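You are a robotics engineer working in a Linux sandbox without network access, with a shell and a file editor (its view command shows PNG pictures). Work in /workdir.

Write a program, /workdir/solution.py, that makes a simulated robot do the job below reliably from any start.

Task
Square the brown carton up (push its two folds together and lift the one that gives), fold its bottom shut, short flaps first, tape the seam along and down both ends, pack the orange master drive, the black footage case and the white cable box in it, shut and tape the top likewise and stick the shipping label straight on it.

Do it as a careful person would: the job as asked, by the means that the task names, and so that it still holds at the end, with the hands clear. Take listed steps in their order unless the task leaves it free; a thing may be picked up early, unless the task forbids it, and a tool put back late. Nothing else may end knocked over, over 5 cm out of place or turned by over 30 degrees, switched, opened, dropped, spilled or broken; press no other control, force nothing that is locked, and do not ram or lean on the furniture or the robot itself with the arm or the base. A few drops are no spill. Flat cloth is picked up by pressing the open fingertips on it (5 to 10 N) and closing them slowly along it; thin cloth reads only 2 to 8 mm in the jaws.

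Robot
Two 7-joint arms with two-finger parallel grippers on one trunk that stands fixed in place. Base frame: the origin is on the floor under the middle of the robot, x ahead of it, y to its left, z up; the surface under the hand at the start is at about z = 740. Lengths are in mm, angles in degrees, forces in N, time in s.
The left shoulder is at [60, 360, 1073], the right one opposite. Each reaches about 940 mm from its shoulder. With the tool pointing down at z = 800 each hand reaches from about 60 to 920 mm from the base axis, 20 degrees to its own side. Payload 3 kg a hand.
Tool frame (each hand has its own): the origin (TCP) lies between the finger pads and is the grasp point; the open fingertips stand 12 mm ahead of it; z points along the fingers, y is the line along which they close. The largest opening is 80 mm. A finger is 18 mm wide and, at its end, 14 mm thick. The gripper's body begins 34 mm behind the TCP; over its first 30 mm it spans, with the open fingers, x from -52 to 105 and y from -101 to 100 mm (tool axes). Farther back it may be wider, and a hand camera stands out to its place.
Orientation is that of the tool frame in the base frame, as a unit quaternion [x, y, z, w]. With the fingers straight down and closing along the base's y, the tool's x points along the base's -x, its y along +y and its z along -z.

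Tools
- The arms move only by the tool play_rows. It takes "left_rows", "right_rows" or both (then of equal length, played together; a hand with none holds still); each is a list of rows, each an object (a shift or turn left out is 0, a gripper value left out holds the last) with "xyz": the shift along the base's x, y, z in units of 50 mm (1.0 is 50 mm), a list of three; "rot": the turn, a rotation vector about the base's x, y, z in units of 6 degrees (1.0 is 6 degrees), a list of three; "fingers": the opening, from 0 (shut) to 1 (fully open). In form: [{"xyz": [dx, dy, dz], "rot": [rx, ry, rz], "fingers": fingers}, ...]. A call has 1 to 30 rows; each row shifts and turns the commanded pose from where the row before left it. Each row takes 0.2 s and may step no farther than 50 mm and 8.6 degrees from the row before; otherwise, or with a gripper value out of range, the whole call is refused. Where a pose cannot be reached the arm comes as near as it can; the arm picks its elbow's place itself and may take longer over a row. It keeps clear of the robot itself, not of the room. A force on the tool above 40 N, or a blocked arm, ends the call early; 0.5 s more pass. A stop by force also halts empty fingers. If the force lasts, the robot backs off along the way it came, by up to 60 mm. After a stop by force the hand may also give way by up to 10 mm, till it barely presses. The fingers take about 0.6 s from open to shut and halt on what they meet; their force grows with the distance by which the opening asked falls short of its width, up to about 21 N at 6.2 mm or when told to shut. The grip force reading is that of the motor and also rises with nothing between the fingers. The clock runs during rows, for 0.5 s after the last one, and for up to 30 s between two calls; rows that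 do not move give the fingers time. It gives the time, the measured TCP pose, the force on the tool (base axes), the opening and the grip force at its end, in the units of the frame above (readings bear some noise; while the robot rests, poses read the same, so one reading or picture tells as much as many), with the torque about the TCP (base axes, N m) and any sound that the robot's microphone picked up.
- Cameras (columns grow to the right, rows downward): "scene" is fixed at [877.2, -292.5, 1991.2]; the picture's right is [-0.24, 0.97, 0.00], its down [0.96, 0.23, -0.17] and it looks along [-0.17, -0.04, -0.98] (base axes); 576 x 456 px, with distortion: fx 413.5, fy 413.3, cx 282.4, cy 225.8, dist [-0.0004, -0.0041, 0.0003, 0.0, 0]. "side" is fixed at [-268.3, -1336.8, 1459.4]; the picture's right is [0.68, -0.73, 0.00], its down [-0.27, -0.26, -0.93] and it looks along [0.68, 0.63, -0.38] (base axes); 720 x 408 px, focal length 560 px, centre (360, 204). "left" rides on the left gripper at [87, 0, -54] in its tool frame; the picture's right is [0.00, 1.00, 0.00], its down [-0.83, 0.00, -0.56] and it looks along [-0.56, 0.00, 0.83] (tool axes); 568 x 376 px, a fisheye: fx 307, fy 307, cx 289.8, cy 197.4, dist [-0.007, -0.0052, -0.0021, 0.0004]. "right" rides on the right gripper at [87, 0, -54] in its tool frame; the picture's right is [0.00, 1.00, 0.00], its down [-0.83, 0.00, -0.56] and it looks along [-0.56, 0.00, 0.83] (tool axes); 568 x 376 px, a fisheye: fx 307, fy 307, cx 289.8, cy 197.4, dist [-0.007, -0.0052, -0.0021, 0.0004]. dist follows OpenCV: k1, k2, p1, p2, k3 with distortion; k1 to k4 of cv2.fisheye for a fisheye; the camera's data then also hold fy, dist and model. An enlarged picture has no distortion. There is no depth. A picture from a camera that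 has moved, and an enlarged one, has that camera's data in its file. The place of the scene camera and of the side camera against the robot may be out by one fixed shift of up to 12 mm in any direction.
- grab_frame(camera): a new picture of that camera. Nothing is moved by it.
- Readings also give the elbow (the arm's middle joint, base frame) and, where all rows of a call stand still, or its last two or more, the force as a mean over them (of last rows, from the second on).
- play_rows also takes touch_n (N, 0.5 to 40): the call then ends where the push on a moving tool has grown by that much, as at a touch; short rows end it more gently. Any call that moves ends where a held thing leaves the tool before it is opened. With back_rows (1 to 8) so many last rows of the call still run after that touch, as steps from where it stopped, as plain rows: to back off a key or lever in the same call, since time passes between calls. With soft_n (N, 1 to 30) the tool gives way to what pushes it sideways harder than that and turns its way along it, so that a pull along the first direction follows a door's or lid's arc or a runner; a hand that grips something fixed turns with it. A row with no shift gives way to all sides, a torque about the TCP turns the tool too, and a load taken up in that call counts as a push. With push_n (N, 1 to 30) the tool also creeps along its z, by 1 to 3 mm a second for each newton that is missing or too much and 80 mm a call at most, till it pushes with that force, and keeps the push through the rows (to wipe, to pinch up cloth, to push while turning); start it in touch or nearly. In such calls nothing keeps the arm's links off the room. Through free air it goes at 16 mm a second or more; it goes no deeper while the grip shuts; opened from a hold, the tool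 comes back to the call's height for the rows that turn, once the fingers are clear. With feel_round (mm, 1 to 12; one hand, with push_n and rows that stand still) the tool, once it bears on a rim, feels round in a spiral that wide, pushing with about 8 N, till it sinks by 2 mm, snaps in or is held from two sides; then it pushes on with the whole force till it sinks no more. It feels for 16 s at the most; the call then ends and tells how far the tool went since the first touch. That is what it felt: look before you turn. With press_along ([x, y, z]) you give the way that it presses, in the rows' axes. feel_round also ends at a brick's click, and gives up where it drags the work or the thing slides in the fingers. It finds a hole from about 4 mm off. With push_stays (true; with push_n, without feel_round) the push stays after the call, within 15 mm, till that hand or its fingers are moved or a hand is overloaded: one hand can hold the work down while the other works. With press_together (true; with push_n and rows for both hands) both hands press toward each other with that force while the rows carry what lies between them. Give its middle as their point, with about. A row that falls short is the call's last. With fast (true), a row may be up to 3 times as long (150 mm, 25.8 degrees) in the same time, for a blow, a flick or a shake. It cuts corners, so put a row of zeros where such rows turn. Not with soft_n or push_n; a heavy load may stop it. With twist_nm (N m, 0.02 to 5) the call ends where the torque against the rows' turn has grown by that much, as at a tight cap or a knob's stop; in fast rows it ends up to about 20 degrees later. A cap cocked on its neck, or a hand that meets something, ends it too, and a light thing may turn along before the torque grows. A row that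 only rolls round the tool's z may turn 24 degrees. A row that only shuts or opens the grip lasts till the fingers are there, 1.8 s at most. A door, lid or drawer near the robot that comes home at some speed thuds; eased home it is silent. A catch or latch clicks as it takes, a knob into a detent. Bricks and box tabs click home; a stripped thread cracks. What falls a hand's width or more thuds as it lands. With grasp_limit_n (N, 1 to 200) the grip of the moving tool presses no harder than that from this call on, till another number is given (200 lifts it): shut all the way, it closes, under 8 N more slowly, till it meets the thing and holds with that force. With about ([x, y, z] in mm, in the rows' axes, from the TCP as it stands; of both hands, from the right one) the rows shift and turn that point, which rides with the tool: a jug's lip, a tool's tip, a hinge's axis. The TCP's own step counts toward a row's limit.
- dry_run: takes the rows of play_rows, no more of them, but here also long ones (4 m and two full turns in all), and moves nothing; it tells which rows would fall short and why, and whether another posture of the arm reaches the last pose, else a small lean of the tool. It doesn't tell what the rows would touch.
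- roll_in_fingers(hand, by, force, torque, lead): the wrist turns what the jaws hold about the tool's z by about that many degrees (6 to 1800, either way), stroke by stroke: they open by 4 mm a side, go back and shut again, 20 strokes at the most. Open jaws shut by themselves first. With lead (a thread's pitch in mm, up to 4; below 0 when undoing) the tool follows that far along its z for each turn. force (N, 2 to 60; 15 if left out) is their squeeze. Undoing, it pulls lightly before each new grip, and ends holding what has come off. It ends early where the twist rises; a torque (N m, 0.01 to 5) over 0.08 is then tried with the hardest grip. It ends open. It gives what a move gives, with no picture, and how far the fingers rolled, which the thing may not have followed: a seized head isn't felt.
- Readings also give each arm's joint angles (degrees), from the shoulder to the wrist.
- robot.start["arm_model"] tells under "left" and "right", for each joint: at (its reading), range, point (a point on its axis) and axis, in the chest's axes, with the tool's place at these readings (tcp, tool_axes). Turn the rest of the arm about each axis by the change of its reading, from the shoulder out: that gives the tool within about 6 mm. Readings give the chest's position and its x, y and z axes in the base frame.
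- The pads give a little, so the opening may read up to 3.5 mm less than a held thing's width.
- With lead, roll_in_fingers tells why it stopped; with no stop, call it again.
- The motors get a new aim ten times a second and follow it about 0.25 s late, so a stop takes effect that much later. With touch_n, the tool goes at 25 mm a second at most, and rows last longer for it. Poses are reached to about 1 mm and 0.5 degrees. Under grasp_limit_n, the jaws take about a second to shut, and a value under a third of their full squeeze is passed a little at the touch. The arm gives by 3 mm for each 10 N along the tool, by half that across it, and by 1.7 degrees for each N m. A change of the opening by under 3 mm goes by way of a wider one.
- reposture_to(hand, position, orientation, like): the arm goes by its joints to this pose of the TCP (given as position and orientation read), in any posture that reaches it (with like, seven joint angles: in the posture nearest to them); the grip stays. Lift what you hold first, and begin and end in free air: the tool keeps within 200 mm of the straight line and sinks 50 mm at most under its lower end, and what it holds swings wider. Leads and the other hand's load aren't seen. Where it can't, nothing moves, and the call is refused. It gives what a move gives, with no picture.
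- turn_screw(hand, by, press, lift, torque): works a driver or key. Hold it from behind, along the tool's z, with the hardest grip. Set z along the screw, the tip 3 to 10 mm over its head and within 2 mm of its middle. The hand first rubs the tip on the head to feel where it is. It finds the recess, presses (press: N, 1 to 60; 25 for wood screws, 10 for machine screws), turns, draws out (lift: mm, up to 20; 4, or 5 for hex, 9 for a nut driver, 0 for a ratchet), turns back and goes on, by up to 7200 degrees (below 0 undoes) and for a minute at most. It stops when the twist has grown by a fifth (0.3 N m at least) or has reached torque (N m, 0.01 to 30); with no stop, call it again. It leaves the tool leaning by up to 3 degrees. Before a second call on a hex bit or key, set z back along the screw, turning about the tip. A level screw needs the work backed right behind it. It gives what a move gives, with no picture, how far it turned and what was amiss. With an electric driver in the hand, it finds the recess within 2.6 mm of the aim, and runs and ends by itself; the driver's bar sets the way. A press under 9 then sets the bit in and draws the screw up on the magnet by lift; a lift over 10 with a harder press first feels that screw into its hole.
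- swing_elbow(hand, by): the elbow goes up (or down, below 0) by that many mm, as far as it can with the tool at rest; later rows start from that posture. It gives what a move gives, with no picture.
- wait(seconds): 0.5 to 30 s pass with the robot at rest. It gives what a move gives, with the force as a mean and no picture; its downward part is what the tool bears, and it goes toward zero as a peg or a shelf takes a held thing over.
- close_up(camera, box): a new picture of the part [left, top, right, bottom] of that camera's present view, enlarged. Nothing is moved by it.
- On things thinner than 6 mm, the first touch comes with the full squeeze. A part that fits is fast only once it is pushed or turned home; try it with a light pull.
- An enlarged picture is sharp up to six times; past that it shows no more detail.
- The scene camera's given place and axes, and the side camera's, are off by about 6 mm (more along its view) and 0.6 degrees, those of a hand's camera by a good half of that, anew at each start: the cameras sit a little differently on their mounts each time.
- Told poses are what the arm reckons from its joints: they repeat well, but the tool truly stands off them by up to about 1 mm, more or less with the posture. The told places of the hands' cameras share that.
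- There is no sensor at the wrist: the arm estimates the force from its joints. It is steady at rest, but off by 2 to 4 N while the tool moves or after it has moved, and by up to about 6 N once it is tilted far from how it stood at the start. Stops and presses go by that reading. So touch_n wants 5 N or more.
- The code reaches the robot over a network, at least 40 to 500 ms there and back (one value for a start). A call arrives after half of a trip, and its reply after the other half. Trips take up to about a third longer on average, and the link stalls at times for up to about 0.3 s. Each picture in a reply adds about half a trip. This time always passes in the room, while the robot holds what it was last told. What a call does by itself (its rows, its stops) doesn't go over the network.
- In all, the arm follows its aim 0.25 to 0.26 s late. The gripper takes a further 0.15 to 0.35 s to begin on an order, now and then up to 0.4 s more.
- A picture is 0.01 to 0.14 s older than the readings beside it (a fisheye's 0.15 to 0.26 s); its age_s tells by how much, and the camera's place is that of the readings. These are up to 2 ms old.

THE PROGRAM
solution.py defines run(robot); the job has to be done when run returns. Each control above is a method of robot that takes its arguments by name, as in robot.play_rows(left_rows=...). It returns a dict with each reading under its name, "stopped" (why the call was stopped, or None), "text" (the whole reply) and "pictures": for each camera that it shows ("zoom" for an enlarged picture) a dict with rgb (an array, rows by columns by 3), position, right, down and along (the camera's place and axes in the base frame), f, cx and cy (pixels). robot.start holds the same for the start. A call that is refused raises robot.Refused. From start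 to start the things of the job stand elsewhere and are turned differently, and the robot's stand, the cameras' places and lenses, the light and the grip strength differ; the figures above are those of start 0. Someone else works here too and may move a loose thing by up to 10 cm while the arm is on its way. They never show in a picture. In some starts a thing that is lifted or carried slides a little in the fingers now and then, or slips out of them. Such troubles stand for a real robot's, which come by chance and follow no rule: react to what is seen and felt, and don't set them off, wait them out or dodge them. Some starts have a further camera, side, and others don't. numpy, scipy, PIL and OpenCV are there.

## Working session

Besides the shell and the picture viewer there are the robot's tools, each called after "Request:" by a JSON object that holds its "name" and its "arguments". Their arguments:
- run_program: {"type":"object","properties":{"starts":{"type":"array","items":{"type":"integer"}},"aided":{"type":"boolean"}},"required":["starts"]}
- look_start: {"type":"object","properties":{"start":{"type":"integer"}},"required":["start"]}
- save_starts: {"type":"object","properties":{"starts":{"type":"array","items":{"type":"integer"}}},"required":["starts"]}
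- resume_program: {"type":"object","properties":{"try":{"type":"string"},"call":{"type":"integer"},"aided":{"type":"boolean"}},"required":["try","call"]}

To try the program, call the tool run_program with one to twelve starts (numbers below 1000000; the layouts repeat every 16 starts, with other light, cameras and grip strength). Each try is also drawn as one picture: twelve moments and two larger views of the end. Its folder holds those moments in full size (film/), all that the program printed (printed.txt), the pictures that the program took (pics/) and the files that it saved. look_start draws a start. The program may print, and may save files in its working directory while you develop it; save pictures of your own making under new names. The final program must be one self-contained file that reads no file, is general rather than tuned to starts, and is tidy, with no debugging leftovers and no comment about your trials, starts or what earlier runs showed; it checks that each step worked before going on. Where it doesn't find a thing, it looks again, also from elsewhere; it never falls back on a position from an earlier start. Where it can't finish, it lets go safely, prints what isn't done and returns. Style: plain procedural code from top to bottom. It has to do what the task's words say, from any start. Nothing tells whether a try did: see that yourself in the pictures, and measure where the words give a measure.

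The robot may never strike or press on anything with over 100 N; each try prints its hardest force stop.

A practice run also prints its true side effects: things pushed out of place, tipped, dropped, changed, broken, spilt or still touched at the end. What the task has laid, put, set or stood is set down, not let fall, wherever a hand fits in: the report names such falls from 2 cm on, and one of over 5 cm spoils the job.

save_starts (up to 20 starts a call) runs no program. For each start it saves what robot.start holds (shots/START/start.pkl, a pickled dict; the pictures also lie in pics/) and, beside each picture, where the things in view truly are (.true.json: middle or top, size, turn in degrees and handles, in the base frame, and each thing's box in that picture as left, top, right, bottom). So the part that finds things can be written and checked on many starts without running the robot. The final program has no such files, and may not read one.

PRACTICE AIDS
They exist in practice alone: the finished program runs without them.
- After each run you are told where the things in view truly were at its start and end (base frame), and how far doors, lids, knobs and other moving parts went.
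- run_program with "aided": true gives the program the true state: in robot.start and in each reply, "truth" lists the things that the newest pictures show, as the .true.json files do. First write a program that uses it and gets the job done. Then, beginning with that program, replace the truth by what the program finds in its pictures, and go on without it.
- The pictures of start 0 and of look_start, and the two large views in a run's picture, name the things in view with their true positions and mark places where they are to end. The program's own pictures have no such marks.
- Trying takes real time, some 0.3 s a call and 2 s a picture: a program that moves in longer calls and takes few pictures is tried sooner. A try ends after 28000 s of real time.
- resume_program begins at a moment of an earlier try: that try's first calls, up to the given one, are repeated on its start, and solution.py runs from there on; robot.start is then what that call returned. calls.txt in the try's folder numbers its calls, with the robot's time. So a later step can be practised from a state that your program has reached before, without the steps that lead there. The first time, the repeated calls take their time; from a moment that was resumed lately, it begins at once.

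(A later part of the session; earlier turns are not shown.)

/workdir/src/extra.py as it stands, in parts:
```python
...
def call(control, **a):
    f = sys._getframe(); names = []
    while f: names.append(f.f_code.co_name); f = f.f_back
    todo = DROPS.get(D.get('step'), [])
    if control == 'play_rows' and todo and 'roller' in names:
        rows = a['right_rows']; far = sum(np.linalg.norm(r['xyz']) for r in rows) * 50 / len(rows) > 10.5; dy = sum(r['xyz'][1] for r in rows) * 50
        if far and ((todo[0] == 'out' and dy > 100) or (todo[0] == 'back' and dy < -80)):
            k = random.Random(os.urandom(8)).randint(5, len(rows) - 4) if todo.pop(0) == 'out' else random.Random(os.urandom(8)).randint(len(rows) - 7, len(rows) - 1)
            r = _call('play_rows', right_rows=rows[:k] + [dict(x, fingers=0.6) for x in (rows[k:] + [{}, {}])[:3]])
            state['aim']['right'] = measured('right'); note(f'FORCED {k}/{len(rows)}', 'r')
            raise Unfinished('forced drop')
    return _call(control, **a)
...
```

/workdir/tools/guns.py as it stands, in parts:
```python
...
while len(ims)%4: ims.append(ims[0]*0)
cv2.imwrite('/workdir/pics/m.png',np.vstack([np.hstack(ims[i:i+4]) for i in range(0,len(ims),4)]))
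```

Request:
{"name": "run_program", "arguments": {"starts": [139,140,141,142,143,144,145,146,147,148], "aided": true}}

```text
start 139: the program ran to its end; ended at 830 s after 357 calls; force stops 0; side effects: parcel gun on the floor; picture: runs/065_start139/film.png
truly, at the start (base frame, mm): brown carton middle [530.0, -219.0, 746.0], turned -90.0 degrees; orange master drive middle [420.0, 216.0, 751.0], turned -93.0 degrees; brown carton inside top [486.0, -219.0, 832.0], turned -90.0 degrees; black footage case middle [410.0, 25.0, 756.0], turned 140.0 degrees; white cable box middle [531.0, 87.0, 760.0], turned 120.0 degrees; shipping label middle [636.0, 5.0, 819.0], turned -90.0 degrees; brown carton back wall middle [530.0, -389.0, 756.0], turned to 178.0 degrees (shut 90.0, open 0.0); green packing mat middle [545.0, -305.0, 742.0], turned -90.0 degrees; label feeder middle [662.0, 5.0, 781.0], turned -90.0 degrees; brown carton back bottom flap middle [436.0, -389.0, 756.0], turned to 0.0 degrees (shut 90.0, open 0.0); brown carton back top flap middle [623.0, -390.0, 756.0], turned to 0.0 degrees (shut 90.0, open 0.0); brown carton right wall middle [529.0, -425.0, 749.0], turned to 2.0 degrees (shut 90.0, open 0.0); brown carton left wall middle [530.0, -184.0, 753.0], turned to 2.0 degrees (shut 90.0, open 0.0); brown carton front bottom flap middle [436.0, -219.0, 746.0], turned to 0.0 degrees (shut 90.0, open 0.0); brown carton front top flap middle [624.0, -220.0, 746.0], turned to 0.0 degrees (shut 90.0, open 0.0); brown carton right bottom flap middle [439.0, -424.0, 749.0], turned to -0.0 degrees (shut 90.0, open 0.0)
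truly, at the end (base frame, mm): brown carton middle [599.0, -344.0, 880.0], turned 13.0 degrees; orange master drive middle [420.0, 216.0, 751.0], turned -93.0 degrees; brown carton inside top [578.0, -259.0, 925.0], turned 13.0 degrees; black footage case middle [410.0, 25.0, 756.0], turned 140.0 degrees; white cable box middle [531.0, 87.0, 760.0], turned 120.0 degrees; shipping label middle [636.0, 5.0, 819.0], turned -90.0 degrees
truly, parts that move: brown carton back wall turns from 90 (shut) to 0 (open) degrees: 178 at the start, 47.1 to 178 on the way, 91.9 at the end; brown carton back bottom flap turns from 90 (shut) to 0 (open) degrees: 0 at the start, 0 to 90.3 on the way, 90.2 at the end; brown carton back top flap turns from 90 (shut) to 0 (open) degrees: 0 at the start, 0 to 1.9 on the way, 0.6 at the end; brown carton right wall turns from 90 (shut) to 0 (open) degrees: 2 at the start, 2 to 132.9 on the way, 88.1 at the end; brown carton left wall turns from 90 (shut) to 0 (open) degrees: 2 at the start, 2 to 132.9 on the way, 88.1 at the end; brown carton front bottom flap turns from 90 (shut) to 0 (open) degrees: 0 at the start, -0.1 to 90.3 on the way, 90.2 at the end; brown carton front top flap turns from 90 (shut) to 0 (open) degrees: 0 at the start, -1 to 1.1 on the way, 1 at the end; brown carton right bottom flap turns from 90 (shut) to 0 (open) degrees: -0 at the start, -0 to 162.7 on the way, 91.4 at the end
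An attempt to tape the bottom failed: forced drop
An attempt to tape the bottom failed: forced drop
An attempt to tape the bottom failed: forced drop
An attempt to tape the bottom failed: the tape gun is not to be seen
An attempt to tape the bottom failed: the tape gun is not to be seen
An attempt to tape the bottom failed: the tape gun is not to be seen
An attempt to tape the bottom failed: the tape gun is not to be seen
An attempt to tape the bottom failed: the tape gun is not to be seen
An attempt to tape the bottom failed: the tape gun is not to be seen
Not done: tape the bottom; turn the carton over; pack the orange master drive; pack the black footage case; pack the white cable box; fold the top shut; tape the top; stick the label on

start 140: the program ran to its end; ended at 459 s after 215 calls; force stops 0; side effects: none; picture: runs/065_start140/film.png
truly, at the start (base frame, mm): brown carton middle [524.0, -184.0, 746.0], turned -89.0 degrees; orange master drive middle [402.0, 207.0, 755.0], turned 103.0 degrees; brown carton inside top [480.0, -184.0, 832.0], turned -89.0 degrees; black footage case middle [546.0, 74.0, 756.0], turned -176.0 degrees; white cable box middle [525.0, 248.0, 758.0], turned -147.0 degrees; shipping label middle [627.0, 42.0, 819.0], turned -89.0 degrees; brown carton back top flap middle [620.0, -353.0, 756.0], turned to 0.0 degrees (shut 90.0, open 0.0); brown carton front top flap middle [618.0, -183.0, 746.0], turned to 0.0 degrees (shut 90.0, open 0.0); brown carton left top flap middle [614.0, -148.0, 753.0], turned to 0.0 degrees (shut 90.0, open 0.0); green packing mat middle [540.0, -268.0, 742.0], turned -89.0 degrees; brown carton right top flap middle [616.0, -388.0, 749.0], turned to -0.0 degrees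 (shut 90.0, open 0.0); brown carton back wall middle [526.0, -354.0, 756.0], turned to 178.0 degrees (shut 90.0, open 0.0); brown carton left wall middle [524.0, -149.0, 753.0], turned to 2.0 degrees (shut 90.0, open 0.0); brown carton right wall middle [526.0, -389.0, 749.0], turned to 2.0 degrees (shut 90.0, open 0.0); label feeder middle [653.0, 43.0, 781.0], turned -89.0 degrees; brown carton back bottom flap middle [432.0, -355.0, 756.0], turned to 0.0 degrees (shut 90.0, open 0.0)
truly, at the end (base frame, mm): brown carton middle [602.0, -353.0, 880.0], turned 14.0 degrees; orange master drive middle [402.0, 207.0, 755.0], turned 103.0 degrees; brown carton inside top [581.0, -268.0, 925.0], turned 14.0 degrees; black footage case middle [546.0, 74.0, 756.0], turned -176.0 degrees; white cable box middle [525.0, 248.0, 758.0], turned -147.0 degrees; shipping label middle [627.0, 42.0, 819.0], turned -89.0 degrees
truly, parts that move: brown carton back top flap turns from 90 (shut) to 0 (open) degrees: 0 at the start, 0 to 3.2 on the way, 1.4 at the end; brown carton front top flap turns from 90 (shut) to 0 (open) degrees: 0 at the start, 0 to 1.1 on the way, 0.4 at the end; brown carton left top flap turns from 90 (shut) to 0 (open) degrees: 0 at the start, 0 to 0 on the way, 0 at the end; brown carton right top flap turns from 90 (shut) to 0 (open) degrees: -0 at the start, -0 to -0 on the way, 0 at the end; brown carton back wall turns from 90 (shut) to 0 (open) degrees: 178 at the start, 45.7 to 178 on the way, 92.2 at the end; brown carton left wall turns from 90 (shut) to 0 (open) degrees: 2 at the start, 2 to 134.3 on the way, 87.8 at the end; brown carton right wall turns from 90 (shut) to 0 (open) degrees: 2 at the start, 2 to 134.3 on the way, 87.7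 at the end; brown carton back bottom flap turns from 90 (shut) to 0 (open) degrees: 0 at the start, 0 to 90.4 on the way, 53.5 at the end
An attempt to tape the bottom failed: forced drop
An attempt to tape the bottom failed: it found no way there; nothing moved
An attempt to tape the bottom failed: it found no way there; nothing moved
An attempt to tape the bottom failed: it found no way there; nothing moved
An attempt to tape the bottom failed: it found no way there; nothing moved
An attempt to tape the bottom failed: it found no way there; nothing moved
An attempt to tape the bottom failed: it found no way there; nothing moved
Not done: tape the bottom; turn the carton over; pack the orange master drive; pack the black footage case; pack the white cable box; fold the top shut; tape the top; stick the label on

start 141: the program ran to its end; ended at 570 s after 264 calls; force stops 0; side effects: none; picture: runs/065_start141/film.png
truly, at the start (base frame, mm): brown carton middle [507.0, -236.0, 746.0], turned -9.0 degrees; orange master drive middle [400.0, 0.0, 755.0], turned -88.0 degrees; brown carton inside top [500.0, -280.0, 832.0], turned -9.0 degrees; black footage case middle [496.0, 297.0, 752.0], turned -4.0 degrees; white cable box middle [540.0, 184.0, 760.0], turned -118.0 degrees; shipping label middle [585.0, 40.0, 819.0], turned -90.0 degrees; brown carton left bottom flap middle [458.0, -319.0, 753.0], turned to 0.0 degrees (shut 90.0, open 0.0); brown carton left wall middle [472.0, -230.0, 753.0], turned to 2.0 degrees (shut 90.0, open 0.0); green packing mat middle [495.0, -270.0, 742.0], turned -90.0 degrees; brown carton front bottom flap middle [492.0, -329.0, 746.0], turned to 0.0 degrees (shut 90.0, open 0.0); label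 feeder middle [611.0, 40.0, 781.0], turned -90.0 degrees; brown carton left top flap middle [486.0, -142.0, 753.0], turned to 0.0 degrees (shut 90.0, open 0.0); brown carton front top flap middle [521.0, -143.0, 746.0], turned to 0.0 degrees (shut 90.0, open 0.0); brown carton back wall middle [674.0, -262.0, 756.0], turned to 178.0 degrees (shut 90.0, open 0.0); brown carton back bottom flap middle [660.0, -355.0, 756.0], turned to 0.0 degrees (shut 90.0, open 0.0); brown carton back top flap middle [689.0, -169.0, 756.0], turned to 0.0 degrees (shut 90.0, open 0.0)
truly, at the end (base frame, mm): brown carton middle [602.0, -351.0, 880.0], turned 14.0 degrees; orange master drive middle [400.0, 0.0, 755.0], turned -88.0 degrees; brown carton inside top [580.0, -267.0, 925.0], turned 14.0 degrees; black footage case middle [496.0, 297.0, 752.0], turned -4.0 degrees; white cable box middle [540.0, 184.0, 760.0], turned -118.0 degrees; shipping label middle [585.0, 40.0, 819.0], turned -90.0 degrees
truly, parts that move: brown carton left bottom flap turns from 90 (shut) to 0 (open) degrees: 0 at the start, 0 to 165.2 on the way, 93.2 at the end; brown carton left wall turns from 90 (shut) to 0 (open) degrees: 2 at the start, 2 to 133.4 on the way, 87.9 at the end; brown carton front bottom flap turns from 90 (shut) to 0 (open) degrees: 0 at the start, -0.4 to 90.3 on the way, 53.3 at the end; brown carton left top flap turns from 90 (shut) to 0 (open) degrees: 0 at the start, 0 to 0.3 on the way, 0.2 at the end; brown carton front top flap turns from 90 (shut) to 0 (open) degrees: 0 at the start, -0.9 to 1.1 on the way, -0.9 at the end; brown carton back wall turns from 90 (shut) to 0 (open) degrees: 178 at the start, 46.6 to 178 on the way, 92.3 at the end; brown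 carton back bottom flap turns from 90 (shut) to 0 (open) degrees: 0 at the start, 0 to 90.3 on the way, 53.3 at the end; brown carton back top flap turns from 90 (shut) to 0 (open) degrees: 0 at the start, 0 to 2.2 on the way, 1.4 at the end
An attempt to tape the bottom failed: forced drop
An attempt to tape the bottom failed: the hand met something on its way to the tape gun
An attempt to tape the bottom failed: the hand met something on its way to the tape gun
An attempt to tape the bottom failed: the hand met something on its way to the tape gun
An attempt to tape the bottom failed: the hand met something on its way to the tape gun
An attempt to tape the bottom failed: the hand met something on its way to the tape gun
An attempt to tape the bottom failed: the hand met something on its way to the tape gun
Not done: tape the bottom; turn the carton over; pack the orange master drive; pack the black footage case; pack the white cable box; fold the top shut; tape the top; stick the label on

start 142: the program ran to its end; ended at 1278 s after 584 calls; force stops 1, the hardest at 40 N; side effects: none; picture: runs/065_start142/film.png
truly, at the start (base frame, mm): brown carton middle [523.0, -182.0, 746.0], turned -91.0 degrees; orange master drive middle [607.0, 163.0, 755.0], turned -114.0 degrees; brown carton inside top [478.0, -182.0, 832.0], turned -91.0 degrees; black footage case middle [418.0, 64.0, 756.0], turned -26.0 degrees; white cable box middle [459.0, 221.0, 760.0], turned -166.0 degrees; shipping label middle [631.0, 41.0, 819.0], turned -91.0 degrees; brown carton back wall middle [520.0, -352.0, 756.0], turned to 178.0 degrees (shut 90.0, open 0.0); brown carton back top flap middle [614.0, -353.0, 756.0], turned to 0.0 degrees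 (shut 90.0, open 0.0); brown carton right wall middle [520.0, -387.0, 749.0], turned to 2.0 degrees (shut 90.0, open 0.0); brown carton right top flap middle [610.0, -388.0, 749.0], turned to -0.0 degrees (shut 90.0, open 0.0); brown carton back bottom flap middle [427.0, -351.0, 756.0], turned to 0.0 degrees (shut 90.0, open 0.0); green packing mat middle [537.0, -267.0, 742.0], turned -91.0 degrees; brown carton right bottom flap middle [430.0, -386.0, 749.0], turned to -0.0 degrees (shut 90.0, open 0.0); label feeder middle [657.0, 41.0, 781.0], turned -91.0 degrees; brown carton front top flap middle [617.0, -183.0, 746.0], turned to 0.0 degrees (shut 90.0, open 0.0); brown carton left wall middle [523.0, -147.0, 753.0], turned to 2.0 degrees (shut 90.0, open 0.0)
truly, at the end (base frame, mm): brown carton middle [532.0, -393.0, 796.0], turned -159.0 degrees; orange master drive middle [503.0, -326.0, 758.0], turned -159.0 degrees; brown carton inside top [501.0, -312.0, 752.0], turned -159.0 degrees; black footage case middle [504.0, -326.0, 781.0], turned 21.0 degrees; white cable box middle [503.0, -325.0, 809.0], turned -159.0 degrees; shipping label middle [631.0, 41.0, 819.0], turned -91.0 degrees
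truly, parts that move: brown carton back wall turns from 90 (shut) to 0 (open) degrees: 178 at the start, 47 to 178 on the way, 92.2 at the end; brown carton back top flap turns from 90 (shut) to 0 (open) degrees: 0 at the start, 0 to 90.3 on the way, 53.4 at the end; brown carton right wall turns from 90 (shut) to 0 (open) degrees: 2 at the start, 2 to 133 on the way, 87.8 at the end; brown carton right top flap turns from 90 (shut) to 0 (open) degrees: -0 at the start, -0 to 161.2 on the way, 90.3 at the end; brown carton back bottom flap turns from 90 (shut) to 0 (open) degrees: 0 at the start, 0 to 90.3 on the way, 90 at the end; brown carton right bottom flap turns from 90 (shut) to 0 (open) degrees: -0 at the start, -0 to 162.3 on the way, 89.7 at the end; brown carton front top flap turns from 90 (shut) to 0 (open) degrees: 0 at the start, -0.4 to 90.2 on the way, 53.3 at the end; brown carton left wall turns from 90 (shut) to 0 (open) degrees: 2 at the start, 2 to 133 on the way, 87.8 at the end
An attempt to tape the bottom failed: forced drop
An attempt to tape the bottom failed: forced drop
An attempt to tape the bottom failed: forced drop
An attempt to tape the top failed: forced drop
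An attempt to tape the top failed: the hand met something on its way to the tape gun
An attempt to tape the top failed: the hand met something on its way to the tape gun
An attempt to tape the top failed: the hand met something on its way to the tape gun
An attempt to tape the top failed: the hand met something on its way to the tape gun
An attempt to tape the top failed: the hand met something on its way to the tape gun
An attempt to tape the top failed: the hand met something on its way to the tape gun
Not done: tape the top; stick the label on

start 143: the program ran to its end; ended at 521 s after 256 calls; force stops 0; side effects: none; picture: runs/065_start143/film.png
truly, at the start (base frame, mm): brown carton middle [580.0, -135.0, 746.0], turned -90.0 degrees; orange master drive middle [473.0, 257.0, 755.0], turned 100.0 degrees; brown carton inside top [535.0, -135.0, 832.0], turned -90.0 degrees; black footage case middle [466.0, 38.0, 756.0], turned -88.0 degrees; white cable box middle [635.0, 266.0, 760.0], turned -126.0 degrees; shipping label middle [685.0, 90.0, 819.0], turned -90.0 degrees; brown carton back wall middle [580.0, -305.0, 756.0], turned to 178.0 degrees (shut 90.0, open 0.0); brown carton right wall middle [580.0, -340.0, 749.0], turned to 2.0 degrees (shut 90.0, open 0.0); brown carton back top flap middle [674.0, -305.0, 756.0], turned to 0.0 degrees (shut 90.0, open 0.0); brown carton back bottom flap middle [486.0, -305.0, 756.0], turned to 0.0 degrees (shut 90.0, open 0.0); brown carton right top flap middle [670.0, -340.0, 749.0], turned to -0.0 degrees (shut 90.0, open 0.0); brown carton right bottom flap middle [490.0, -340.0, 749.0], turned to -0.0 degrees (shut 90.0, open 0.0); label feeder middle [711.0, 90.0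, 781.0], turned -90.0 degrees; green packing mat middle [595.0, -220.0, 742.0], turned -90.0 degrees; brown carton front top flap middle [674.0, -135.0, 746.0], turned to 0.0 degrees (shut 90.0, open 0.0); brown carton left wall middle [580.0, -100.0, 753.0], turned to 2.0 degrees (shut 90.0, open 0.0)
truly, at the end (base frame, mm): brown carton middle [593.0, -351.0, 880.0], turned 12.0 degrees; orange master drive middle [473.0, 257.0, 755.0], turned 100.0 degrees; brown carton inside top [575.0, -266.0, 925.0], turned 12.0 degrees; black footage case middle [466.0, 38.0, 756.0], turned -88.0 degrees; white cable box middle [635.0, 267.0, 760.0], turned -126.0 degrees; shipping label middle [685.0, 90.0, 819.0], turned -90.0 degrees
truly, parts that move: brown carton back wall turns from 90 (shut) to 0 (open) degrees: 178 at the start, 47.3 to 178 on the way, 92.2 at the end; brown carton right wall turns from 90 (shut) to 0 (open) degrees: 2 at the start, 2 to 132.7 on the way, 87.8 at the end; brown carton back top flap turns from 90 (shut) to 0 (open) degrees: 0 at the start, 0 to 2.2 on the way, 1.4 at the end; brown carton back bottom flap turns from 90 (shut) to 0 (open) degrees: 0 at the start, 0 to 90.3 on the way, 53.4 at the end; brown carton right top flap turns from 90 (shut) to 0 (open) degrees: -0 at the start, -0 to -0 on the way, 0 at the end; brown carton right bottom flap turns from 90 (shut) to 0 (open) degrees: -0 at the start, -0 to 164.5 on the way, 91.8 at the end; brown carton front top flap turns from 90 (shut) to 0 (open) degrees: 0 at the start, 0 to 1.1 on the way, 0.1 at the end; brown carton left wall turns from 90 (shut) to 0 (open) degrees: 2 at the start, 2 to 132.7 on the way, 87.8 at the end
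An attempt to tape the bottom failed: forced drop
An attempt to tape the bottom failed: forced drop
An attempt to tape the bottom failed: it found no way there; nothing moved
An attempt to tape the bottom failed: it found no way there; nothing moved
An attempt to tape the bottom failed: it found no way there; nothing moved
An attempt to tape the bottom failed: it found no way there; nothing moved
An attempt to tape the bottom failed: it found no way there; nothing moved
An attempt to tape the bottom failed: it found no way there; nothing moved
Not done: tape the bottom; turn the carton over; pack the orange master drive; pack the black footage case; pack the white cable box; fold the top shut; tape the top; stick the label on

start 144: the program ran to its end; ended at 437 s after 215 calls; force stops 0; side effects: none; picture: runs/065_start144/film.png
truly, at the start (base frame, mm): brown carton middle [622.0, -117.0, 746.0], turned -90.0 degrees; orange master drive middle [541.0, 68.0, 755.0], turned -88.0 degrees; brown carton inside top [577.0, -117.0, 832.0], turned -90.0 degrees; black footage case middle [659.0, 233.0, 756.0], turned -94.0 degrees; white cable box middle [515.0, 262.0, 760.0], turned 152.0 degrees; shipping label middle [726.0, 109.0, 819.0], turned -90.0 degrees; brown carton back wall middle [622.0, -287.0, 756.0], turned to 178.0 degrees (shut 90.0, open 0.0); brown carton back top flap middle [716.0, -286.0, 756.0], turned to 0.0 degrees (shut 90.0, open 0.0); green packing mat middle [637.0, -202.0, 742.0], turned -90.0 degrees; brown carton right wall middle [622.0, -322.0, 749.0], turned to 2.0 degrees (shut 90.0, open 0.0); brown carton back bottom flap middle [528.0, -287.0, 756.0], turned to 0.0 degrees (shut 90.0, open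 0.0); brown carton right bottom flap middle [532.0, -322.0, 749.0], turned to -0.0 degrees (shut 90.0, open 0.0); brown carton front top flap middle [715.0, -116.0, 746.0], turned to 0.0 degrees (shut 90.0, open 0.0); brown carton left wall middle [622.0, -82.0, 753.0], turned to 2.0 degrees (shut 90.0, open 0.0); brown carton front bottom flap middle [528.0, -117.0, 746.0], turned to 0.0 degrees (shut 90.0, open 0.0); brown carton left top flap middle [711.0, -81.0, 753.0], turned to 0.0 degrees (shut 90.0, open 0.0)
truly, at the end (base frame, mm): brown carton middle [601.0, -353.0, 880.0], turned 13.0 degrees; orange master drive middle [541.0, 68.0, 755.0], turned -88.0 degrees; brown carton inside top [581.0, -269.0, 925.0], turned 13.0 degrees; black footage case middle [659.0, 233.0, 756.0], turned -94.0 degrees; white cable box middle [515.0, 262.0, 760.0], turned 152.0 degrees; shipping label middle [726.0, 109.0, 819.0], turned -90.0 degrees
truly, parts that move: brown carton back wall turns from 90 (shut) to 0 (open) degrees: 178 at the start, 47.2 to 178 on the way, 92.3 at the end; brown carton back top flap turns from 90 (shut) to 0 (open) degrees: 0 at the start, 0 to 2.1 on the way, 1.4 at the end; brown carton right wall turns from 90 (shut) to 0 (open) degrees: 2 at the start, 2 to 132.8 on the way, 87.7 at the end; brown carton back bottom flap turns from 90 (shut) to 0 (open) degrees: 0 at the start, 0 to 90.3 on the way, 53.4 at the end; brown carton right bottom flap turns from 90 (shut) to 0 (open) degrees: -0 at the start, -0 to 162.4 on the way, 91.3 at the end; brown carton front top flap turns from 90 (shut) to 0 (open) degrees: 0 at the start, 0 to 1.1 on the way, 0.2 at the end; brown carton left wall turns from 90 (shut) to 0 (open) degrees: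 2 at the start, 2 to 132.8 on the way, 87.7 at the end; brown carton front bottom flap turns from 90 (shut) to 0 (open) degrees: 0 at the start, -0.2 to 90.3 on the way, 53.4 at the end
An attempt to tape the bottom failed: forced drop
An attempt to tape the bottom failed: it found no way there; nothing moved
An attempt to tape the bottom failed: it found no way there; nothing moved
An attempt to tape the bottom failed: it found no way there; nothing moved
An attempt to tape the bottom failed: it found no way there; nothing moved
An attempt to tape the bottom failed: it found no way there; nothing moved
An attempt to tape the bottom failed: it found no way there; nothing moved
Not done: tape the bottom; turn the carton over; pack the orange master drive; pack the black footage case; pack the white cable box; fold the top shut; tape the top; stick the label on

start 145: the program ran to its end; ended at 651 s after 326 calls; force stops 0; side effects: none; picture: runs/065_start145/film.png
truly, at the start (base frame, mm): brown carton middle [495.0, -250.0, 746.0], turned -14.0 degrees; orange master drive middle [476.0, -9.0, 755.0], turned -83.0 degrees; brown carton inside top [485.0, -293.0, 832.0], turned -14.0 degrees; black footage case middle [528.0, 154.0, 756.0], turned -98.0 degrees; white cable box middle [438.0, 287.0, 756.0], turned 83.0 degrees; shipping label middle [585.0, 40.0, 819.0], turned -90.0 degrees; brown carton back bottom flap middle [638.0, -382.0, 756.0], turned to 0.0 degrees (shut 90.0, open 0.0); brown carton right bottom flap middle [673.0, -386.0, 749.0], turned to -0.0 degrees (shut 90.0, open 0.0); brown carton front bottom flap middle [473.0, -341.0, 746.0], turned to 0.0 degrees (shut 90.0, open 0.0); brown carton left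 bottom flap middle [440.0, -329.0, 753.0], turned to 0.0 degrees (shut 90.0, open 0.0); brown carton back wall middle [660.0, -291.0, 756.0], turned to 178.0 degrees (shut 90.0, open 0.0); green packing mat middle [495.0, -270.0, 742.0], turned -90.0 degrees; red tape gun middle [504.0, -616.0, 773.0], turned 10.0 degrees; brown carton left wall middle [461.0, -242.0, 753.0], turned to 2.0 degrees (shut 90.0, open 0.0); label feeder middle [611.0, 40.0, 781.0], turned -90.0 degrees; brown carton back top flap middle [683.0, -200.0, 756.0], turned to 0.0 degrees (shut 90.0, open 0.0)
truly, at the end (base frame, mm): brown carton middle [602.0, -351.0, 880.0], turned 15.0 degrees; orange master drive middle [476.0, -9.0, 755.0], turned -83.0 degrees; brown carton inside top [580.0, -267.0, 925.0], turned 15.0 degrees; black footage case middle [528.0, 154.0, 756.0], turned -98.0 degrees; white cable box middle [438.0, 287.0, 756.0], turned 83.0 degrees; shipping label middle [585.0, 40.0, 819.0], turned -90.0 degrees
truly, parts that move: brown carton back bottom flap turns from 90 (shut) to 0 (open) degrees: 0 at the start, 0 to 90.3 on the way, 53.4 at the end; brown carton right bottom flap turns from 90 (shut) to 0 (open) degrees: -0 at the start, -0.1 to 164.7 on the way, 91 at the end; brown carton front bottom flap turns from 90 (shut) to 0 (open) degrees: 0 at the start, 0 to 90.3 on the way, 53.4 at the end; brown carton left bottom flap turns from 90 (shut) to 0 (open) degrees: 0 at the start, 0 to 162 on the way, 90.8 at the end; brown carton back wall turns from 90 (shut) to 0 (open) degrees: 178 at the start, 47.2 to 178 on the way, 91.8 at the end; brown carton left wall turns from 90 (shut) to 0 (open) degrees: 2 at the start, 2 to 132.8 on the way, 88.2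 at the end; brown carton back top flap turns from 90 (shut) to 0 (open) degrees: 0 at the start, -0.5 to 2 on the way, 1.2 at the end; brown carton left top flap turns from 90 (shut) to 0 (open) degrees: 0 at the start, 0 to 0.3 on the way, 0.2 at the end
An attempt to tape the bottom failed: forced drop
An attempt to tape the bottom failed: the carton was moved meanwhile
An attempt to tape the bottom failed: forced drop
An attempt to tape the bottom failed: it found no way there; nothing moved
An attempt to tape the bottom failed: it found no way there; nothing moved
An attempt to tape the bottom failed: it found no way there; nothing moved
An attempt to tape the bottom failed: it found no way there; nothing moved
An attempt to tape the bottom failed: it found no way there; nothing moved
Not done: tape the bottom; turn the carton over; pack the orange master drive; pack the black footage case; pack the white cable box; fold the top shut; tape the top; stick the label on

start 146: the program ran to its end; ended at 674 s after 298 calls; force stops 0; side effects: none; picture: runs/065_start146/film.png
truly, at the start (base frame, mm): brown carton middle [580.0, -185.0, 746.0], turned -90.0 degrees; orange master drive middle [479.0, 10.0, 755.0], turned -115.0 degrees; brown carton inside top [535.0, -185.0, 832.0], turned -90.0 degrees; black footage case middle [448.0, 135.0, 756.0], turned 100.0 degrees; white cable box middle [568.0, 217.0, 759.0], turned 79.0 degrees; shipping label middle [685.0, 40.0, 819.0], turned -90.0 degrees; label feeder middle [711.0, 40.0, 781.0], turned -90.0 degrees; brown carton back wall middle [580.0, -355.0, 756.0], turned to 178.0 degrees (shut 90.0, open 0.0); green packing mat middle [595.0, -270.0, 742.0], turned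 -90.0 degrees; brown carton back bottom flap middle [486.0, -355.0, 756.0], turned to 0.0 degrees (shut 90.0, open 0.0); brown carton back top flap middle [674.0, -355.0, 756.0], turned to 0.0 degrees (shut 90.0, open 0.0); brown carton left wall middle [580.0, -150.0, 753.0], turned to 2.0 degrees (shut 90.0, open 0.0); brown carton front bottom flap middle [486.0, -185.0, 746.0], turned to 0.0 degrees (shut 90.0, open 0.0); brown carton left bottom flap middle [490.0, -150.0, 753.0], turned to 0.0 degrees (shut 90.0, open 0.0); brown carton front top flap middle [674.0, -185.0, 746.0], turned to 0.0 degrees (shut 90.0, open 0.0); brown carton left top flap middle [670.0, -150.0, 753.0], turned to 0.0 degrees (shut 90.0, open 0.0)
truly, at the end (base frame, mm): brown carton middle [600.0, -350.0, 880.0], turned 14.0 degrees; orange master drive middle [479.0, 10.0, 755.0], turned -115.0 degrees; brown carton inside top [580.0, -266.0, 925.0], turned 14.0 degrees; black footage case middle [448.0, 135.0, 756.0], turned 100.0 degrees; white cable box middle [568.0, 217.0, 759.0], turned 79.0 degrees; shipping label middle [685.0, 40.0, 819.0], turned -90.0 degrees
truly, parts that move: brown carton back wall turns from 90 (shut) to 0 (open) degrees: 178 at the start, 46.9 to 178 on the way, 92.3 at the end; brown carton back bottom flap turns from 90 (shut) to 0 (open) degrees: 0 at the start, 0 to 90.3 on the way, 53.4 at the end; brown carton back top flap turns from 90 (shut) to 0 (open) degrees: 0 at the start, 0 to 2.1 on the way, 0.8 at the end; brown carton left wall turns from 90 (shut) to 0 (open) degrees: 2 at the start, 2 to 133.1 on the way, 87.7 at the end; brown carton front bottom flap turns from 90 (shut) to 0 (open) degrees: 0 at the start, -0.3 to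 90.3 on the way, 53.4 at the end; brown carton left bottom flap turns from 90 (shut) to 0 (open) degrees: 0 at the start, 0 to 162.1 on the way, 91.2 at the end; brown carton front top flap turns from 90 (shut) to 0 (open) degrees: 0 at the start, -0.2 to 0.8 on the way, -0.2 at the end; brown carton left top flap turns from 90 (shut) to 0 (open) degrees: 0 at the start, 0 to 0 on the way, 0 at the end
An attempt to tape the bottom failed: forced drop
An attempt to tape the bottom failed: forced drop
An attempt to tape the bottom failed: it found no way there; nothing moved
An attempt to tape the bottom failed: it found no way there; nothing moved
An attempt to tape the bottom failed: it found no way there; nothing moved
An attempt to tape the bottom failed: it found no way there; nothing moved
An attempt to tape the bottom failed: it found no way there; nothing moved
An attempt to tape the bottom failed: it found no way there; nothing moved
Not done: tape the bottom; turn the carton over; pack the orange master drive; pack the black footage case; pack the white cable box; fold the top shut; tape the top; stick the label on

start 147: the program ran to its end; ended at 656 s after 311 calls; force stops 0; side effects: none; picture: runs/065_start147/film.png
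truly, at the start (base frame, mm): brown carton middle [492.0, -159.0, 746.0], turned -11.0 degrees; orange master drive middle [450.0, 100.0, 755.0], turned -88.0 degrees; brown carton inside top [484.0, -203.0, 832.0], turned -11.0 degrees; black footage case middle [576.0, 404.0, 752.0], turned 28.0 degrees; white cable box middle [407.0, 177.0, 760.0], turned -81.0 degrees; shipping label middle [635.0, 140.0, 819.0], turned -90.0 degrees; green packing mat middle [545.0, -170.0, 742.0], turned -90.0 degrees; brown carton back wall middle [659.0, -190.0, 756.0], turned to 178.0 degrees (shut 90.0, open 0.0); brown carton back bottom flap middle [642.0, -283.0, 756.0], turned to 0.0 degrees (shut 90.0, open 0.0); brown carton left wall middle [458.0, -152.0, 753.0], turned to 2.0 degrees (shut 90.0, open 0.0); brown carton front bottom flap middle [475.0, -251.0, 746.0], turned to 0.0 degrees (shut 90.0, open 0.0); label feeder middle [661.0, 140.0, 781.0], turned -90.0 degrees; brown carton left bottom flap middle [441.0, -241.0, 753.0], turned to 0.0 degrees (shut 90.0, open 0.0); brown carton back top flap middle [677.0, -98.0, 756.0], turned to 0.0 degrees (shut 90.0, open 0.0); brown carton right bottom flap middle [677.0, -285.0, 749.0], turned to -0.0 degrees (shut 90.0, open 0.0); brown carton front top flap middle [510.0, -67.0, 746.0], turned to 0.0 degrees (shut 90.0, open 0.0)
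truly, at the end (base frame, mm): brown carton middle [600.0, -354.0, 880.0], turned 13.0 degrees; orange master drive middle [450.0, 100.0, 755.0], turned -88.0 degrees; brown carton inside top [580.0, -270.0, 925.0], turned 13.0 degrees; black footage case middle [576.0, 404.0, 752.0], turned 28.0 degrees; white cable box middle [407.0, 177.0, 760.0], turned -81.0 degrees; shipping label middle [635.0, 140.0, 819.0], turned -90.0 degrees
truly, parts that move: brown carton back wall turns from 90 (shut) to 0 (open) degrees: 178 at the start, 47.1 to 178 on the way, 92.3 at the end; brown carton back bottom flap turns from 90 (shut) to 0 (open) degrees: 0 at the start, 0 to 90.3 on the way, 53.4 at the end; brown carton left wall turns from 90 (shut) to 0 (open) degrees: 2 at the start, 2 to 132.9 on the way, 87.7 at the end; brown carton front bottom flap turns from 90 (shut) to 0 (open) degrees: 0 at the start, -0.1 to 90.3 on the way, 90.3 at the end; brown carton left bottom flap turns from 90 (shut) to 0 (open) degrees: 0 at the start, 0 to 161.6 on the way, 91 at the end; brown carton back top flap turns from 90 (shut) to 0 (open) degrees: 0 at the start, 0 to 1.9 on the way, 0.8 at the end; brown carton right bottom flap turns from 90 (shut) to 0 (open) degrees: -0 at the start, -0.1 to 165 on the way, 91.6 at the end; brown carton front top flap turns from 90 (shut) to 0 (open) degrees: 0 at the start, 0 to 1.2 on the way, 1.2 at the end
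An attempt to tape the bottom failed: forced drop
An attempt to tape the bottom failed: the hand met something on its way to the tape gun
An attempt to tape the bottom failed: forced drop
An attempt to tape the bottom failed: it found no way there; nothing moved
An attempt to tape the bottom failed: it found no way there; nothing moved
An attempt to tape the bottom failed: it found no way there; nothing moved
An attempt to tape the bottom failed: it found no way there; nothing moved
An attempt to tape the bottom failed: it found no way there; nothing moved
Not done: tape the bottom; turn the carton over; pack the orange master drive; pack the black footage case; pack the white cable box; fold the top shut; tape the top; stick the label on

start 148: the program ran to its end; ended at 475 s after 222 calls; force stops 0; side effects: none; picture: runs/065_start148/film.png
truly, at the start (base frame, mm): brown carton middle [656.0, -181.0, 746.0], turned -90.0 degrees; orange master drive middle [583.0, 24.0, 755.0], turned 96.0 degrees; brown carton inside top [611.0, -181.0, 832.0], turned -90.0 degrees; black footage case middle [567.0, 122.0, 756.0], turned -46.0 degrees; white cable box middle [644.0, 314.0, 758.0], turned 171.0 degrees; shipping label middle [785.0, 90.0, 819.0], turned -90.0 degrees; brown carton back bottom flap middle [562.0, -351.0, 756.0], turned to 0.0 degrees (shut 90.0, open 0.0); brown carton back wall middle [656.0, -351.0, 756.0], turned to 178.0 degrees (shut 90.0, open 0.0); brown carton front bottom flap middle [562.0, -181.0, 746.0], turned to 0.0 degrees (shut 90.0, open 0.0); brown carton left bottom flap middle [566.0, -146.0, 753.0], turned to 0.0 degrees (shut 90.0, open 0.0); green packing mat middle [695.0, -220.0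, 742.0], turned -90.0 degrees; label feeder middle [811.0, 90.0, 781.0], turned -90.0 degrees; brown carton left wall middle [656.0, -146.0, 753.0], turned to 2.0 degrees (shut 90.0, open 0.0); brown carton back top flap middle [749.0, -351.0, 756.0], turned to 0.0 degrees (shut 90.0, open 0.0); brown carton front top flap middle [750.0, -181.0, 746.0], turned to 0.0 degrees (shut 90.0, open 0.0); brown carton left top flap middle [746.0, -146.0, 753.0], turned to 0.0 degrees (shut 90.0, open 0.0)
truly, at the end (base frame, mm): brown carton middle [614.0, -358.0, 880.0], turned 8.0 degrees; orange master drive middle [583.0, 24.0, 755.0], turned 96.0 degrees; brown carton inside top [602.0, -272.0, 925.0], turned 8.0 degrees; black footage case middle [567.0, 122.0, 756.0], turned -46.0 degrees; white cable box middle [644.0, 314.0, 758.0], turned 171.0 degrees; shipping label middle [785.0, 90.0, 819.0], turned -90.0 degrees
truly, parts that move: brown carton back bottom flap turns from 90 (shut) to 0 (open) degrees: 0 at the start, 0 to 90.4 on the way, 53.4 at the end; brown carton back wall turns from 90 (shut) to 0 (open) degrees: 178 at the start, 46.1 to 178 on the way, 91.3 at the end; brown carton front bottom flap turns from 90 (shut) to 0 (open) degrees: 0 at the start, -0.2 to 90.4 on the way, 53.4 at the end; brown carton left bottom flap turns from 90 (shut) to 0 (open) degrees: 0 at the start, 0 to 163.3 on the way, 93.7 at the end; brown carton left wall turns from 90 (shut) to 0 (open) degrees: 2 at the start, 2 to 133.9 on the way, 88.7 at the end; brown carton back top flap turns from 90 (shut) to 0 (open) degrees: 0 at the start, 0 to 1.9 on the way, 1.7 at the end; brown carton front top flap turns from 90 (shut) to 0 (open) degrees: 0 at the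 start, 0 to 1.3 on the way, -0 at the end; brown carton left top flap turns from 90 (shut) to 0 (open) degrees: 0 at the start, 0 to 0 on the way, 0 at the end
An attempt to tape the bottom failed: forced drop
An attempt to tape the bottom failed: the hand met something on its way to the tape gun
An attempt to tape the bottom failed: the hand met something on its way to the tape gun
An attempt to tape the bottom failed: the hand met something on its way to the tape gun
An attempt to tape the bottom failed: the tape gun is not in the hand
An attempt to tape the bottom failed: it found no way there; nothing moved
An attempt to tape the bottom failed: it found no way there; nothing moved
Not done: tape the bottom; turn the carton over; pack the orange master drive; pack the black footage case; pack the white cable box; fold the top shut; tape the top; stick the label on
```

```bash
cd /workdir; for d in runs/065_*; do echo "## $d"; sed -n '/FORCED/,$p' $d/log.txt | grep -E "FORCED|\] gun|^fetch|RETRY|SHIFTED red|dragged" | grep -v "forced drop" | sed -E 's/ F-?[0-9].*//; s/require:117 < //; s/ < tape_seam.*//; s/ < ready_gun.*//; s/SHIFTED red tape gun by [-0-9,]+/true/; s/Unfinished//; s/on its way to the tape gun//' | awk '{k=$0; gsub(/\[[0-9-]+\]/,"",k); k=substr(k,1,14); if (k ~ /FORCED/) delete s; if (!(k in s)) print; s[k]=1}' | cut -c1-100; done; python3 - <<'E'
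import cv2,glob,numpy as np
ims=[]
for f in sorted(glob.glob('/workdir/runs/065_*/drop*.jpg')):
    im=cv2.imread(f); h,w=im.shape[:2]; s=int(min(h,w)*.42); im=cv2.resize(im[h//2-s:h//2+s,w//2-s:w//2+s],(300,300)); cv2.putText(im,f[23:26]+' '+f[-7:-4],(5,25),0,.8,(255,0,255),2); ims.append(im)
while len(ims)%5: ims.append(ims[0]*0)
cv2.imwrite('/workdir/pics/m.png',np.vstack([np.hstack(ims[i:i+5]) for i in range(0,len(ims),5)]))
E
```

```text
## runs/065_start139
[128] FORCED 13/30 |r 628,-490,1156
[140] gun -90/21:764,-344,234 c0.26 -90/-32:736,-337,260 c0.18 180/0:776,-351,246 c0.17 
fetch (-90, 21) 180 45 0
   [127-142] true to 738,-376,792 yaw -127.0 tilt 90
   [143-144] true to 750,-381,819 yaw -134.0 tilt 91
   [144-145] true to 747,-378,820 yaw -131.0 tilt 92
   [149-150] true to 531,-648,791 yaw 108.0 tilt 33
[156] gun 0/0:571,-669,116 c0.33 -90/21:573,-685,119 c0.23 90/7:574,-675,118 c0.20 
fetch (0, 0) 0 0 12
[172] gun 0/0:525,-679,11 c0.33 -90/21:516,-668,20 c0.25 180/0:515,-653,29 c0.19 
   [181-182] true to 560,-653,773 yaw 11.0 tilt 0
[185] FORCED 16/30 |r 632,-455,1166
[197] gun -90/21:809,-279,239 c0.27 180/0:821,-284,251 c0.20 -90/21:841,-193,78 c0.19 
fetch (-90, 21) 180 45 -27
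   [184-199] true to 789,-313,789 yaw -121.0 tilt 90
   [200-201] true to 795,-314,814 yaw -123.0 tilt 90
   [206-207] true to 533,-650,790 yaw 111.0 tilt 32
   [207-208] true to 540,-640,773 yaw 117.0 tilt 0
[213] gun 0/0:574,-669,118 c0.33 -90/21:577,-682,121 c0.23 90/7:578,-675,119 c0.20 
fetch (0, 0) 0 0 12
[229] gun 0/0:524,-679,12 c0.33 -90/21:515,-668,20 c0.25 180/0:515,-653,29 c0.19 
   [238-239] true to 560,-652,773 yaw 11.0 tilt 0
[264] FORCED 6/13 |r 474,-415,1137
RETRY [279] ('the tape gun is not to be seen') looks:508 < find_gun:605
## runs/065_start140
[128] FORCED 17/30 |r 654,-444,1170
[140] gun -90/21:854,-330,216 c0.28 -90/-50:837,-338,222 c0.23 90/7:869,-317,217 c0.21 
fetch (-90, 21) 180 -15 -11
RETRY [141] Refused('it found no way there; nothing moved') _answer:53 < call:67 < call:108 < call:1
## runs/065_start141
[165] FORCED 12/30 |r 624,-493,1152
[177] gun -90/-50:809,-378,219 c0.29 -90/21:825,-370,216 c0.27 90/7:847,-352,217 c0.22 
fetch (-90, -50) 180 45 -3
   [164-179] true to 792,-392,789 yaw -144.0 tilt 90
RETRY [181] ('the hand met something ') require:118 < feel_down_to:1128 < fetch_gun:1176
   [225-226] true to 802,-381,789 yaw -144.0 tilt 90
   [255-256] true to 812,-370,789 yaw -143.0 tilt 90
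## runs/065_start142
[128] FORCED 8/30 |r 596,-542,1134
[140] gun -90/-32:669,-452,270 c0.30 -90/-15:668,-443,270 c0.27 -90/3:671,-433,269 c0.26 
fetch (-90, -32) 0 12 11
   [127-141] true to 667,-483,821 yaw -90.0 tilt 90
   [144-145] true to 671,-483,821 yaw -90.0 tilt 90
   [150-151] true to 536,-621,773 yaw 4.0 tilt 0
[156] gun 0/0:499,-642,5 c0.30 -90/21:500,-630,13 c0.24 90/7:491,-637,13 c0.18 
[169] FORCED 14/30 |r 623,-474,1160
[181] gun -90/21:856,-391,200 c0.27 -90/-50:822,-388,222 c0.20 90/7:870,-392,207 c0.20 
fetch (-90, 21) 180 0 0
   [168-183] true to 818,-406,790 yaw -159.0 tilt 90
   [191-192] true to 492,-599,773 yaw 67.0 tilt 0
[197] gun 0/0:491,-642,67 c0.31 -90/21:480,-654,71 c0.22 -90/-50:512,-590,64 c0.20 
fetch (0, 0) 0 0 12
[213] gun 0/0:508,-640,11 c0.30 -90/21:509,-628,19 c0.23 90/7:500,-637,19 c0.19 
[246] FORCED 10/13 |r 559,-496,1131
[258] gun -90/21:819,-433,186 c0.28 -90/-50:788,-421,209 c0.22 90/7:836,-437,194 c0.21 
fetch (-90, 21) 0 0 12
   [245-260] true to 780,-437,790 yaw -173.0 tilt 90
   [268-269] true to 539,-619,773 yaw 10.0 tilt 0
[274] gun 0/0:505,-644,10 c0.30 -90/21:505,-632,18 c0.23 90/7:496,-641,18 c0.19 
[324] dragged |l 585,204,780 d2,-1,4
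[485] FORCED 12/30 |r 571,-516,1089
[497] gun -90/21:699,-352,244 c0.37 90/7:696,-357,245 c0.31 -90/-50:708,-316,251 c0.23 
fetch (-90, 21) 0 30 5
   [484-498] true to 680,-389,792 yaw -116.0 tilt 90
RETRY [501] ('the hand met something ') require:118 < feel_down_to:1128 < fetch_gun:1176
[512] gun -90/21:700,-351,244 c0.37 90/7:696,-357,245 c0.31 -90/-50:708,-315,251 c0.22 
## runs/065_start143
[128] FORCED 22/30 |r 673,-325,1158
   [129-130] true to 691,-330,1052 yaw -152.0 tilt 95
[140] gun -90/21:642,-501,-58 c0.34 90/7:642,-507,-55 c0.27 -90/-32:643,-467,-72 c0.23 
fetch (-90, 21) 0 0 12
   [130-141] true to 664,-534,793 yaw -57.0 tilt 90
   [150-151] true to 595,-566,773 yaw 9.0 tilt 0
[156] gun 0/0:560,-592,10 c0.30 -90/21:563,-579,17 c0.23 90/7:551,-588,17 c0.18 
[169] FORCED 17/30 |r 642,-443,1170
[181] gun -90/21:843,-319,215 c0.30 90/7:842,-325,220 c0.25 -90/-50:853,-293,230 c0.22 
fetch (-90, 21) 180 -15 -8
RETRY [182] Refused('it found no way there; nothing moved') _answer:53 < call:67 < call:108 < call:1
## runs/065_start144
[128] FORCED 13/30 |r 628,-468,1155
[140] gun -90/21:841,-347,213 c0.34 90/7:847,-341,214 c0.28 -90/-50:845,-332,222 c0.26 
fetch (-90, 21) 180 -15 -17
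RETRY [141] Refused('it found no way there; nothing moved') _answer:53 < call:67 < call:108 < call:1
## runs/065_start145
[164] FORCED 14/30 |r 636,-471,1159
[176] gun -90/21:806,-350,221 c0.29 90/7:801,-355,220 c0.19 -90/-50:776,-341,254 c0.18 
fetch (-90, 21) 180 45 -7
   [163-178] true to 776,-376,789 yaw -138.0 tilt 90
   [179-180] true to 784,-380,814 yaw -143.0 tilt 90
   [185-186] true to 480,-619,794 yaw 113.0 tilt 37
[192] gun 0/0:521,-637,120 c0.30 -90/21:522,-636,118 c0.24 90/7:526,-640,119 c0.21 
fetch (0, 0) 0 0 12
[208] gun 0/0:472,-645,12 c0.30 -90/21:466,-633,20 c0.26 -90/-50:447,-602,-4 c0.18 
RETRY [212] ('the carton was moved meanwhile') require:118 < check_unmoved:524 < run_tape:1273
[252] FORCED 19/30 |r 658,-393,1165
[264] gun -90/21:831,-379,200 c0.26 -90/-50:788,-376,231 c0.16 90/7:916,-348,27 c0.15 
fetch (-90, 21) 180 -15 -14
RETRY [265] Refused('it found no way there; nothing moved') _answer:53 < call:67 < call:108 < call:1
## runs/065_start146
[133] FORCED 15/30 |r 638,-463,1163
[145] gun 0/0:721,-342,215 c0.20 -90/21:728,-343,217 c0.17 -90/3:727,-347,213 c0.16 
   [132-146] true to 701,-377,773 yaw -146.0 tilt 0
   [149-150] true to 745,-437,773 yaw -146.0 tilt 0
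[150] dragged |r 707,-447,815 d2,1,12 e0.9
[155] gun 0/0:762,-402,215 c0.23 -90/21:768,-402,215 c0.18 90/7:761,-401,215 c0.17 
   [159-160] true to 786,-496,773 yaw -145.0 tilt 0
[160] dragged |r 749,-505,814 d2,2,12
[165] gun 0/0:804,-464,215 c0.24 -90/21:809,-462,214 c0.20 90/7:803,-463,215 c0.19 
fetch (0, 0) 180 10 4
[182] gun 0/0:565,-643,-43 c0.26 -90/21:572,-634,-36 c0.20 -90/-50:594,-611,-58 c0.17 
fetch (0, 0) 0 0 12
[198] gun 0/0:566,-642,11 c0.28 -90/21:555,-637,17 c0.22 90/7:561,-642,14 c0.19 
   [210-211] true to 611,-306,1019 yaw -149.0 tilt 90
[211] FORCED 25/30 |r 680,-251,1149
   [214-215] true to 612,-309,1021 yaw -151.0 tilt 92
[223] gun 180/0:781,-503,188 c0.23 90/7:782,-502,188 c0.18 -90/21:786,-504,188 c0.18 
   [216-224] true to 742,-490,771 yaw -172.0 tilt 175
RETRY [224] Refused('it found no way there; nothing moved') _answer:53 < call:67 < call:108 < call:1
## runs/065_start147
[164] FORCED 13/30 |r 629,-459,1155
[176] gun -90/21:822,-339,222 c0.29 -90/-50:796,-342,246 c0.22 90/7:855,-313,230 c0.20 
fetch (-90, 21) 180 45 -10
   [163-178] true to 793,-364,789 yaw -137.0 tilt 90
   [179-180] true to 789,-371,797 yaw -138.0 tilt 90
RETRY [180] ('the hand met something ') require:118 < feel_down_to:1128 < fetch_gun:1176
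   [194-195] true to 804,-366,814 yaw -142.0 tilt 90
   [200-201] true to 511,-560,791 yaw 5.0 tilt 32
[208] gun 0/0:486,-596,13 c0.29 -90/21:480,-589,17 c0.23 -90/-50:458,-570,7 c0.19 
fetch (0, 0) 0 0 12
[224] gun 0/0:522,-542,11 c0.30 -90/21:517,-537,15 c0.24 90/7:539,-535,17 c0.18 
   [236-237] true to 636,-271,1027 yaw -160.0 tilt 90
[237] FORCED 26/30 |r 696,-248,1147
   [238-239] true to 642,-270,1019 yaw -160.0 tilt 90
[249] gun -90/-50:718,-256,19 c0.34 -90/21:753,-240,203 c0.20 -90/-50:719,-253,205 c0.20 
fetch (-90, -50) 180 30 -20
RETRY [250] Refused('it found no way there; nothing moved') _answer:53 < call:67 < call:108 < call:1
## runs/065_start148
[126] FORCED 22/30 |r 679,-343,1159
[138] gun -90/-50:896,-252,238 c0.29 -90/21:901,-240,239 c0.26 90/7:913,-214,240 c0.23 
fetch (-90, -50) 180 30 -1
   [125-140] true to 881,-275,792 yaw -121.0 tilt 90
   [141-142] true to 893,-260,792 yaw -120.0 tilt 90
RETRY [142] ('the hand met something ') require:118 < feel_down_to:1128 < fetch_gun:1176
[153] gun -90/-50:909,-234,239 c0.26 -90/21:913,-225,240 c0.26 90/7:925,-197,241 c0.21 
   [156-157] true to 900,-250,792 yaw -118.0 tilt 90
[168] gun -90/21:918,-214,242 c0.26 -90/-50:914,-222,241 c0.25 90/7:930,-185,243 c0.21 
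fetch (-90, 21) 180 30 -6
   [186-187] true to 914,-254,817 yaw -128.0 tilt 95
RETRY [188] ('the tape gun is not in the hand') require:118 < grasp:265 < fetch_gun:1177
   [190-191] true to 941,-198,789 yaw -126.0 tilt 90
[199] gun -90/21:963,-167,235 c0.25 -90/-50:964,-170,233 c0.23 90/7:984,-134,235 c0.19 
RETRY [200] Refused('it found no way there; nothing moved') _answer:53 < call:67 < call:108 < call:1
```

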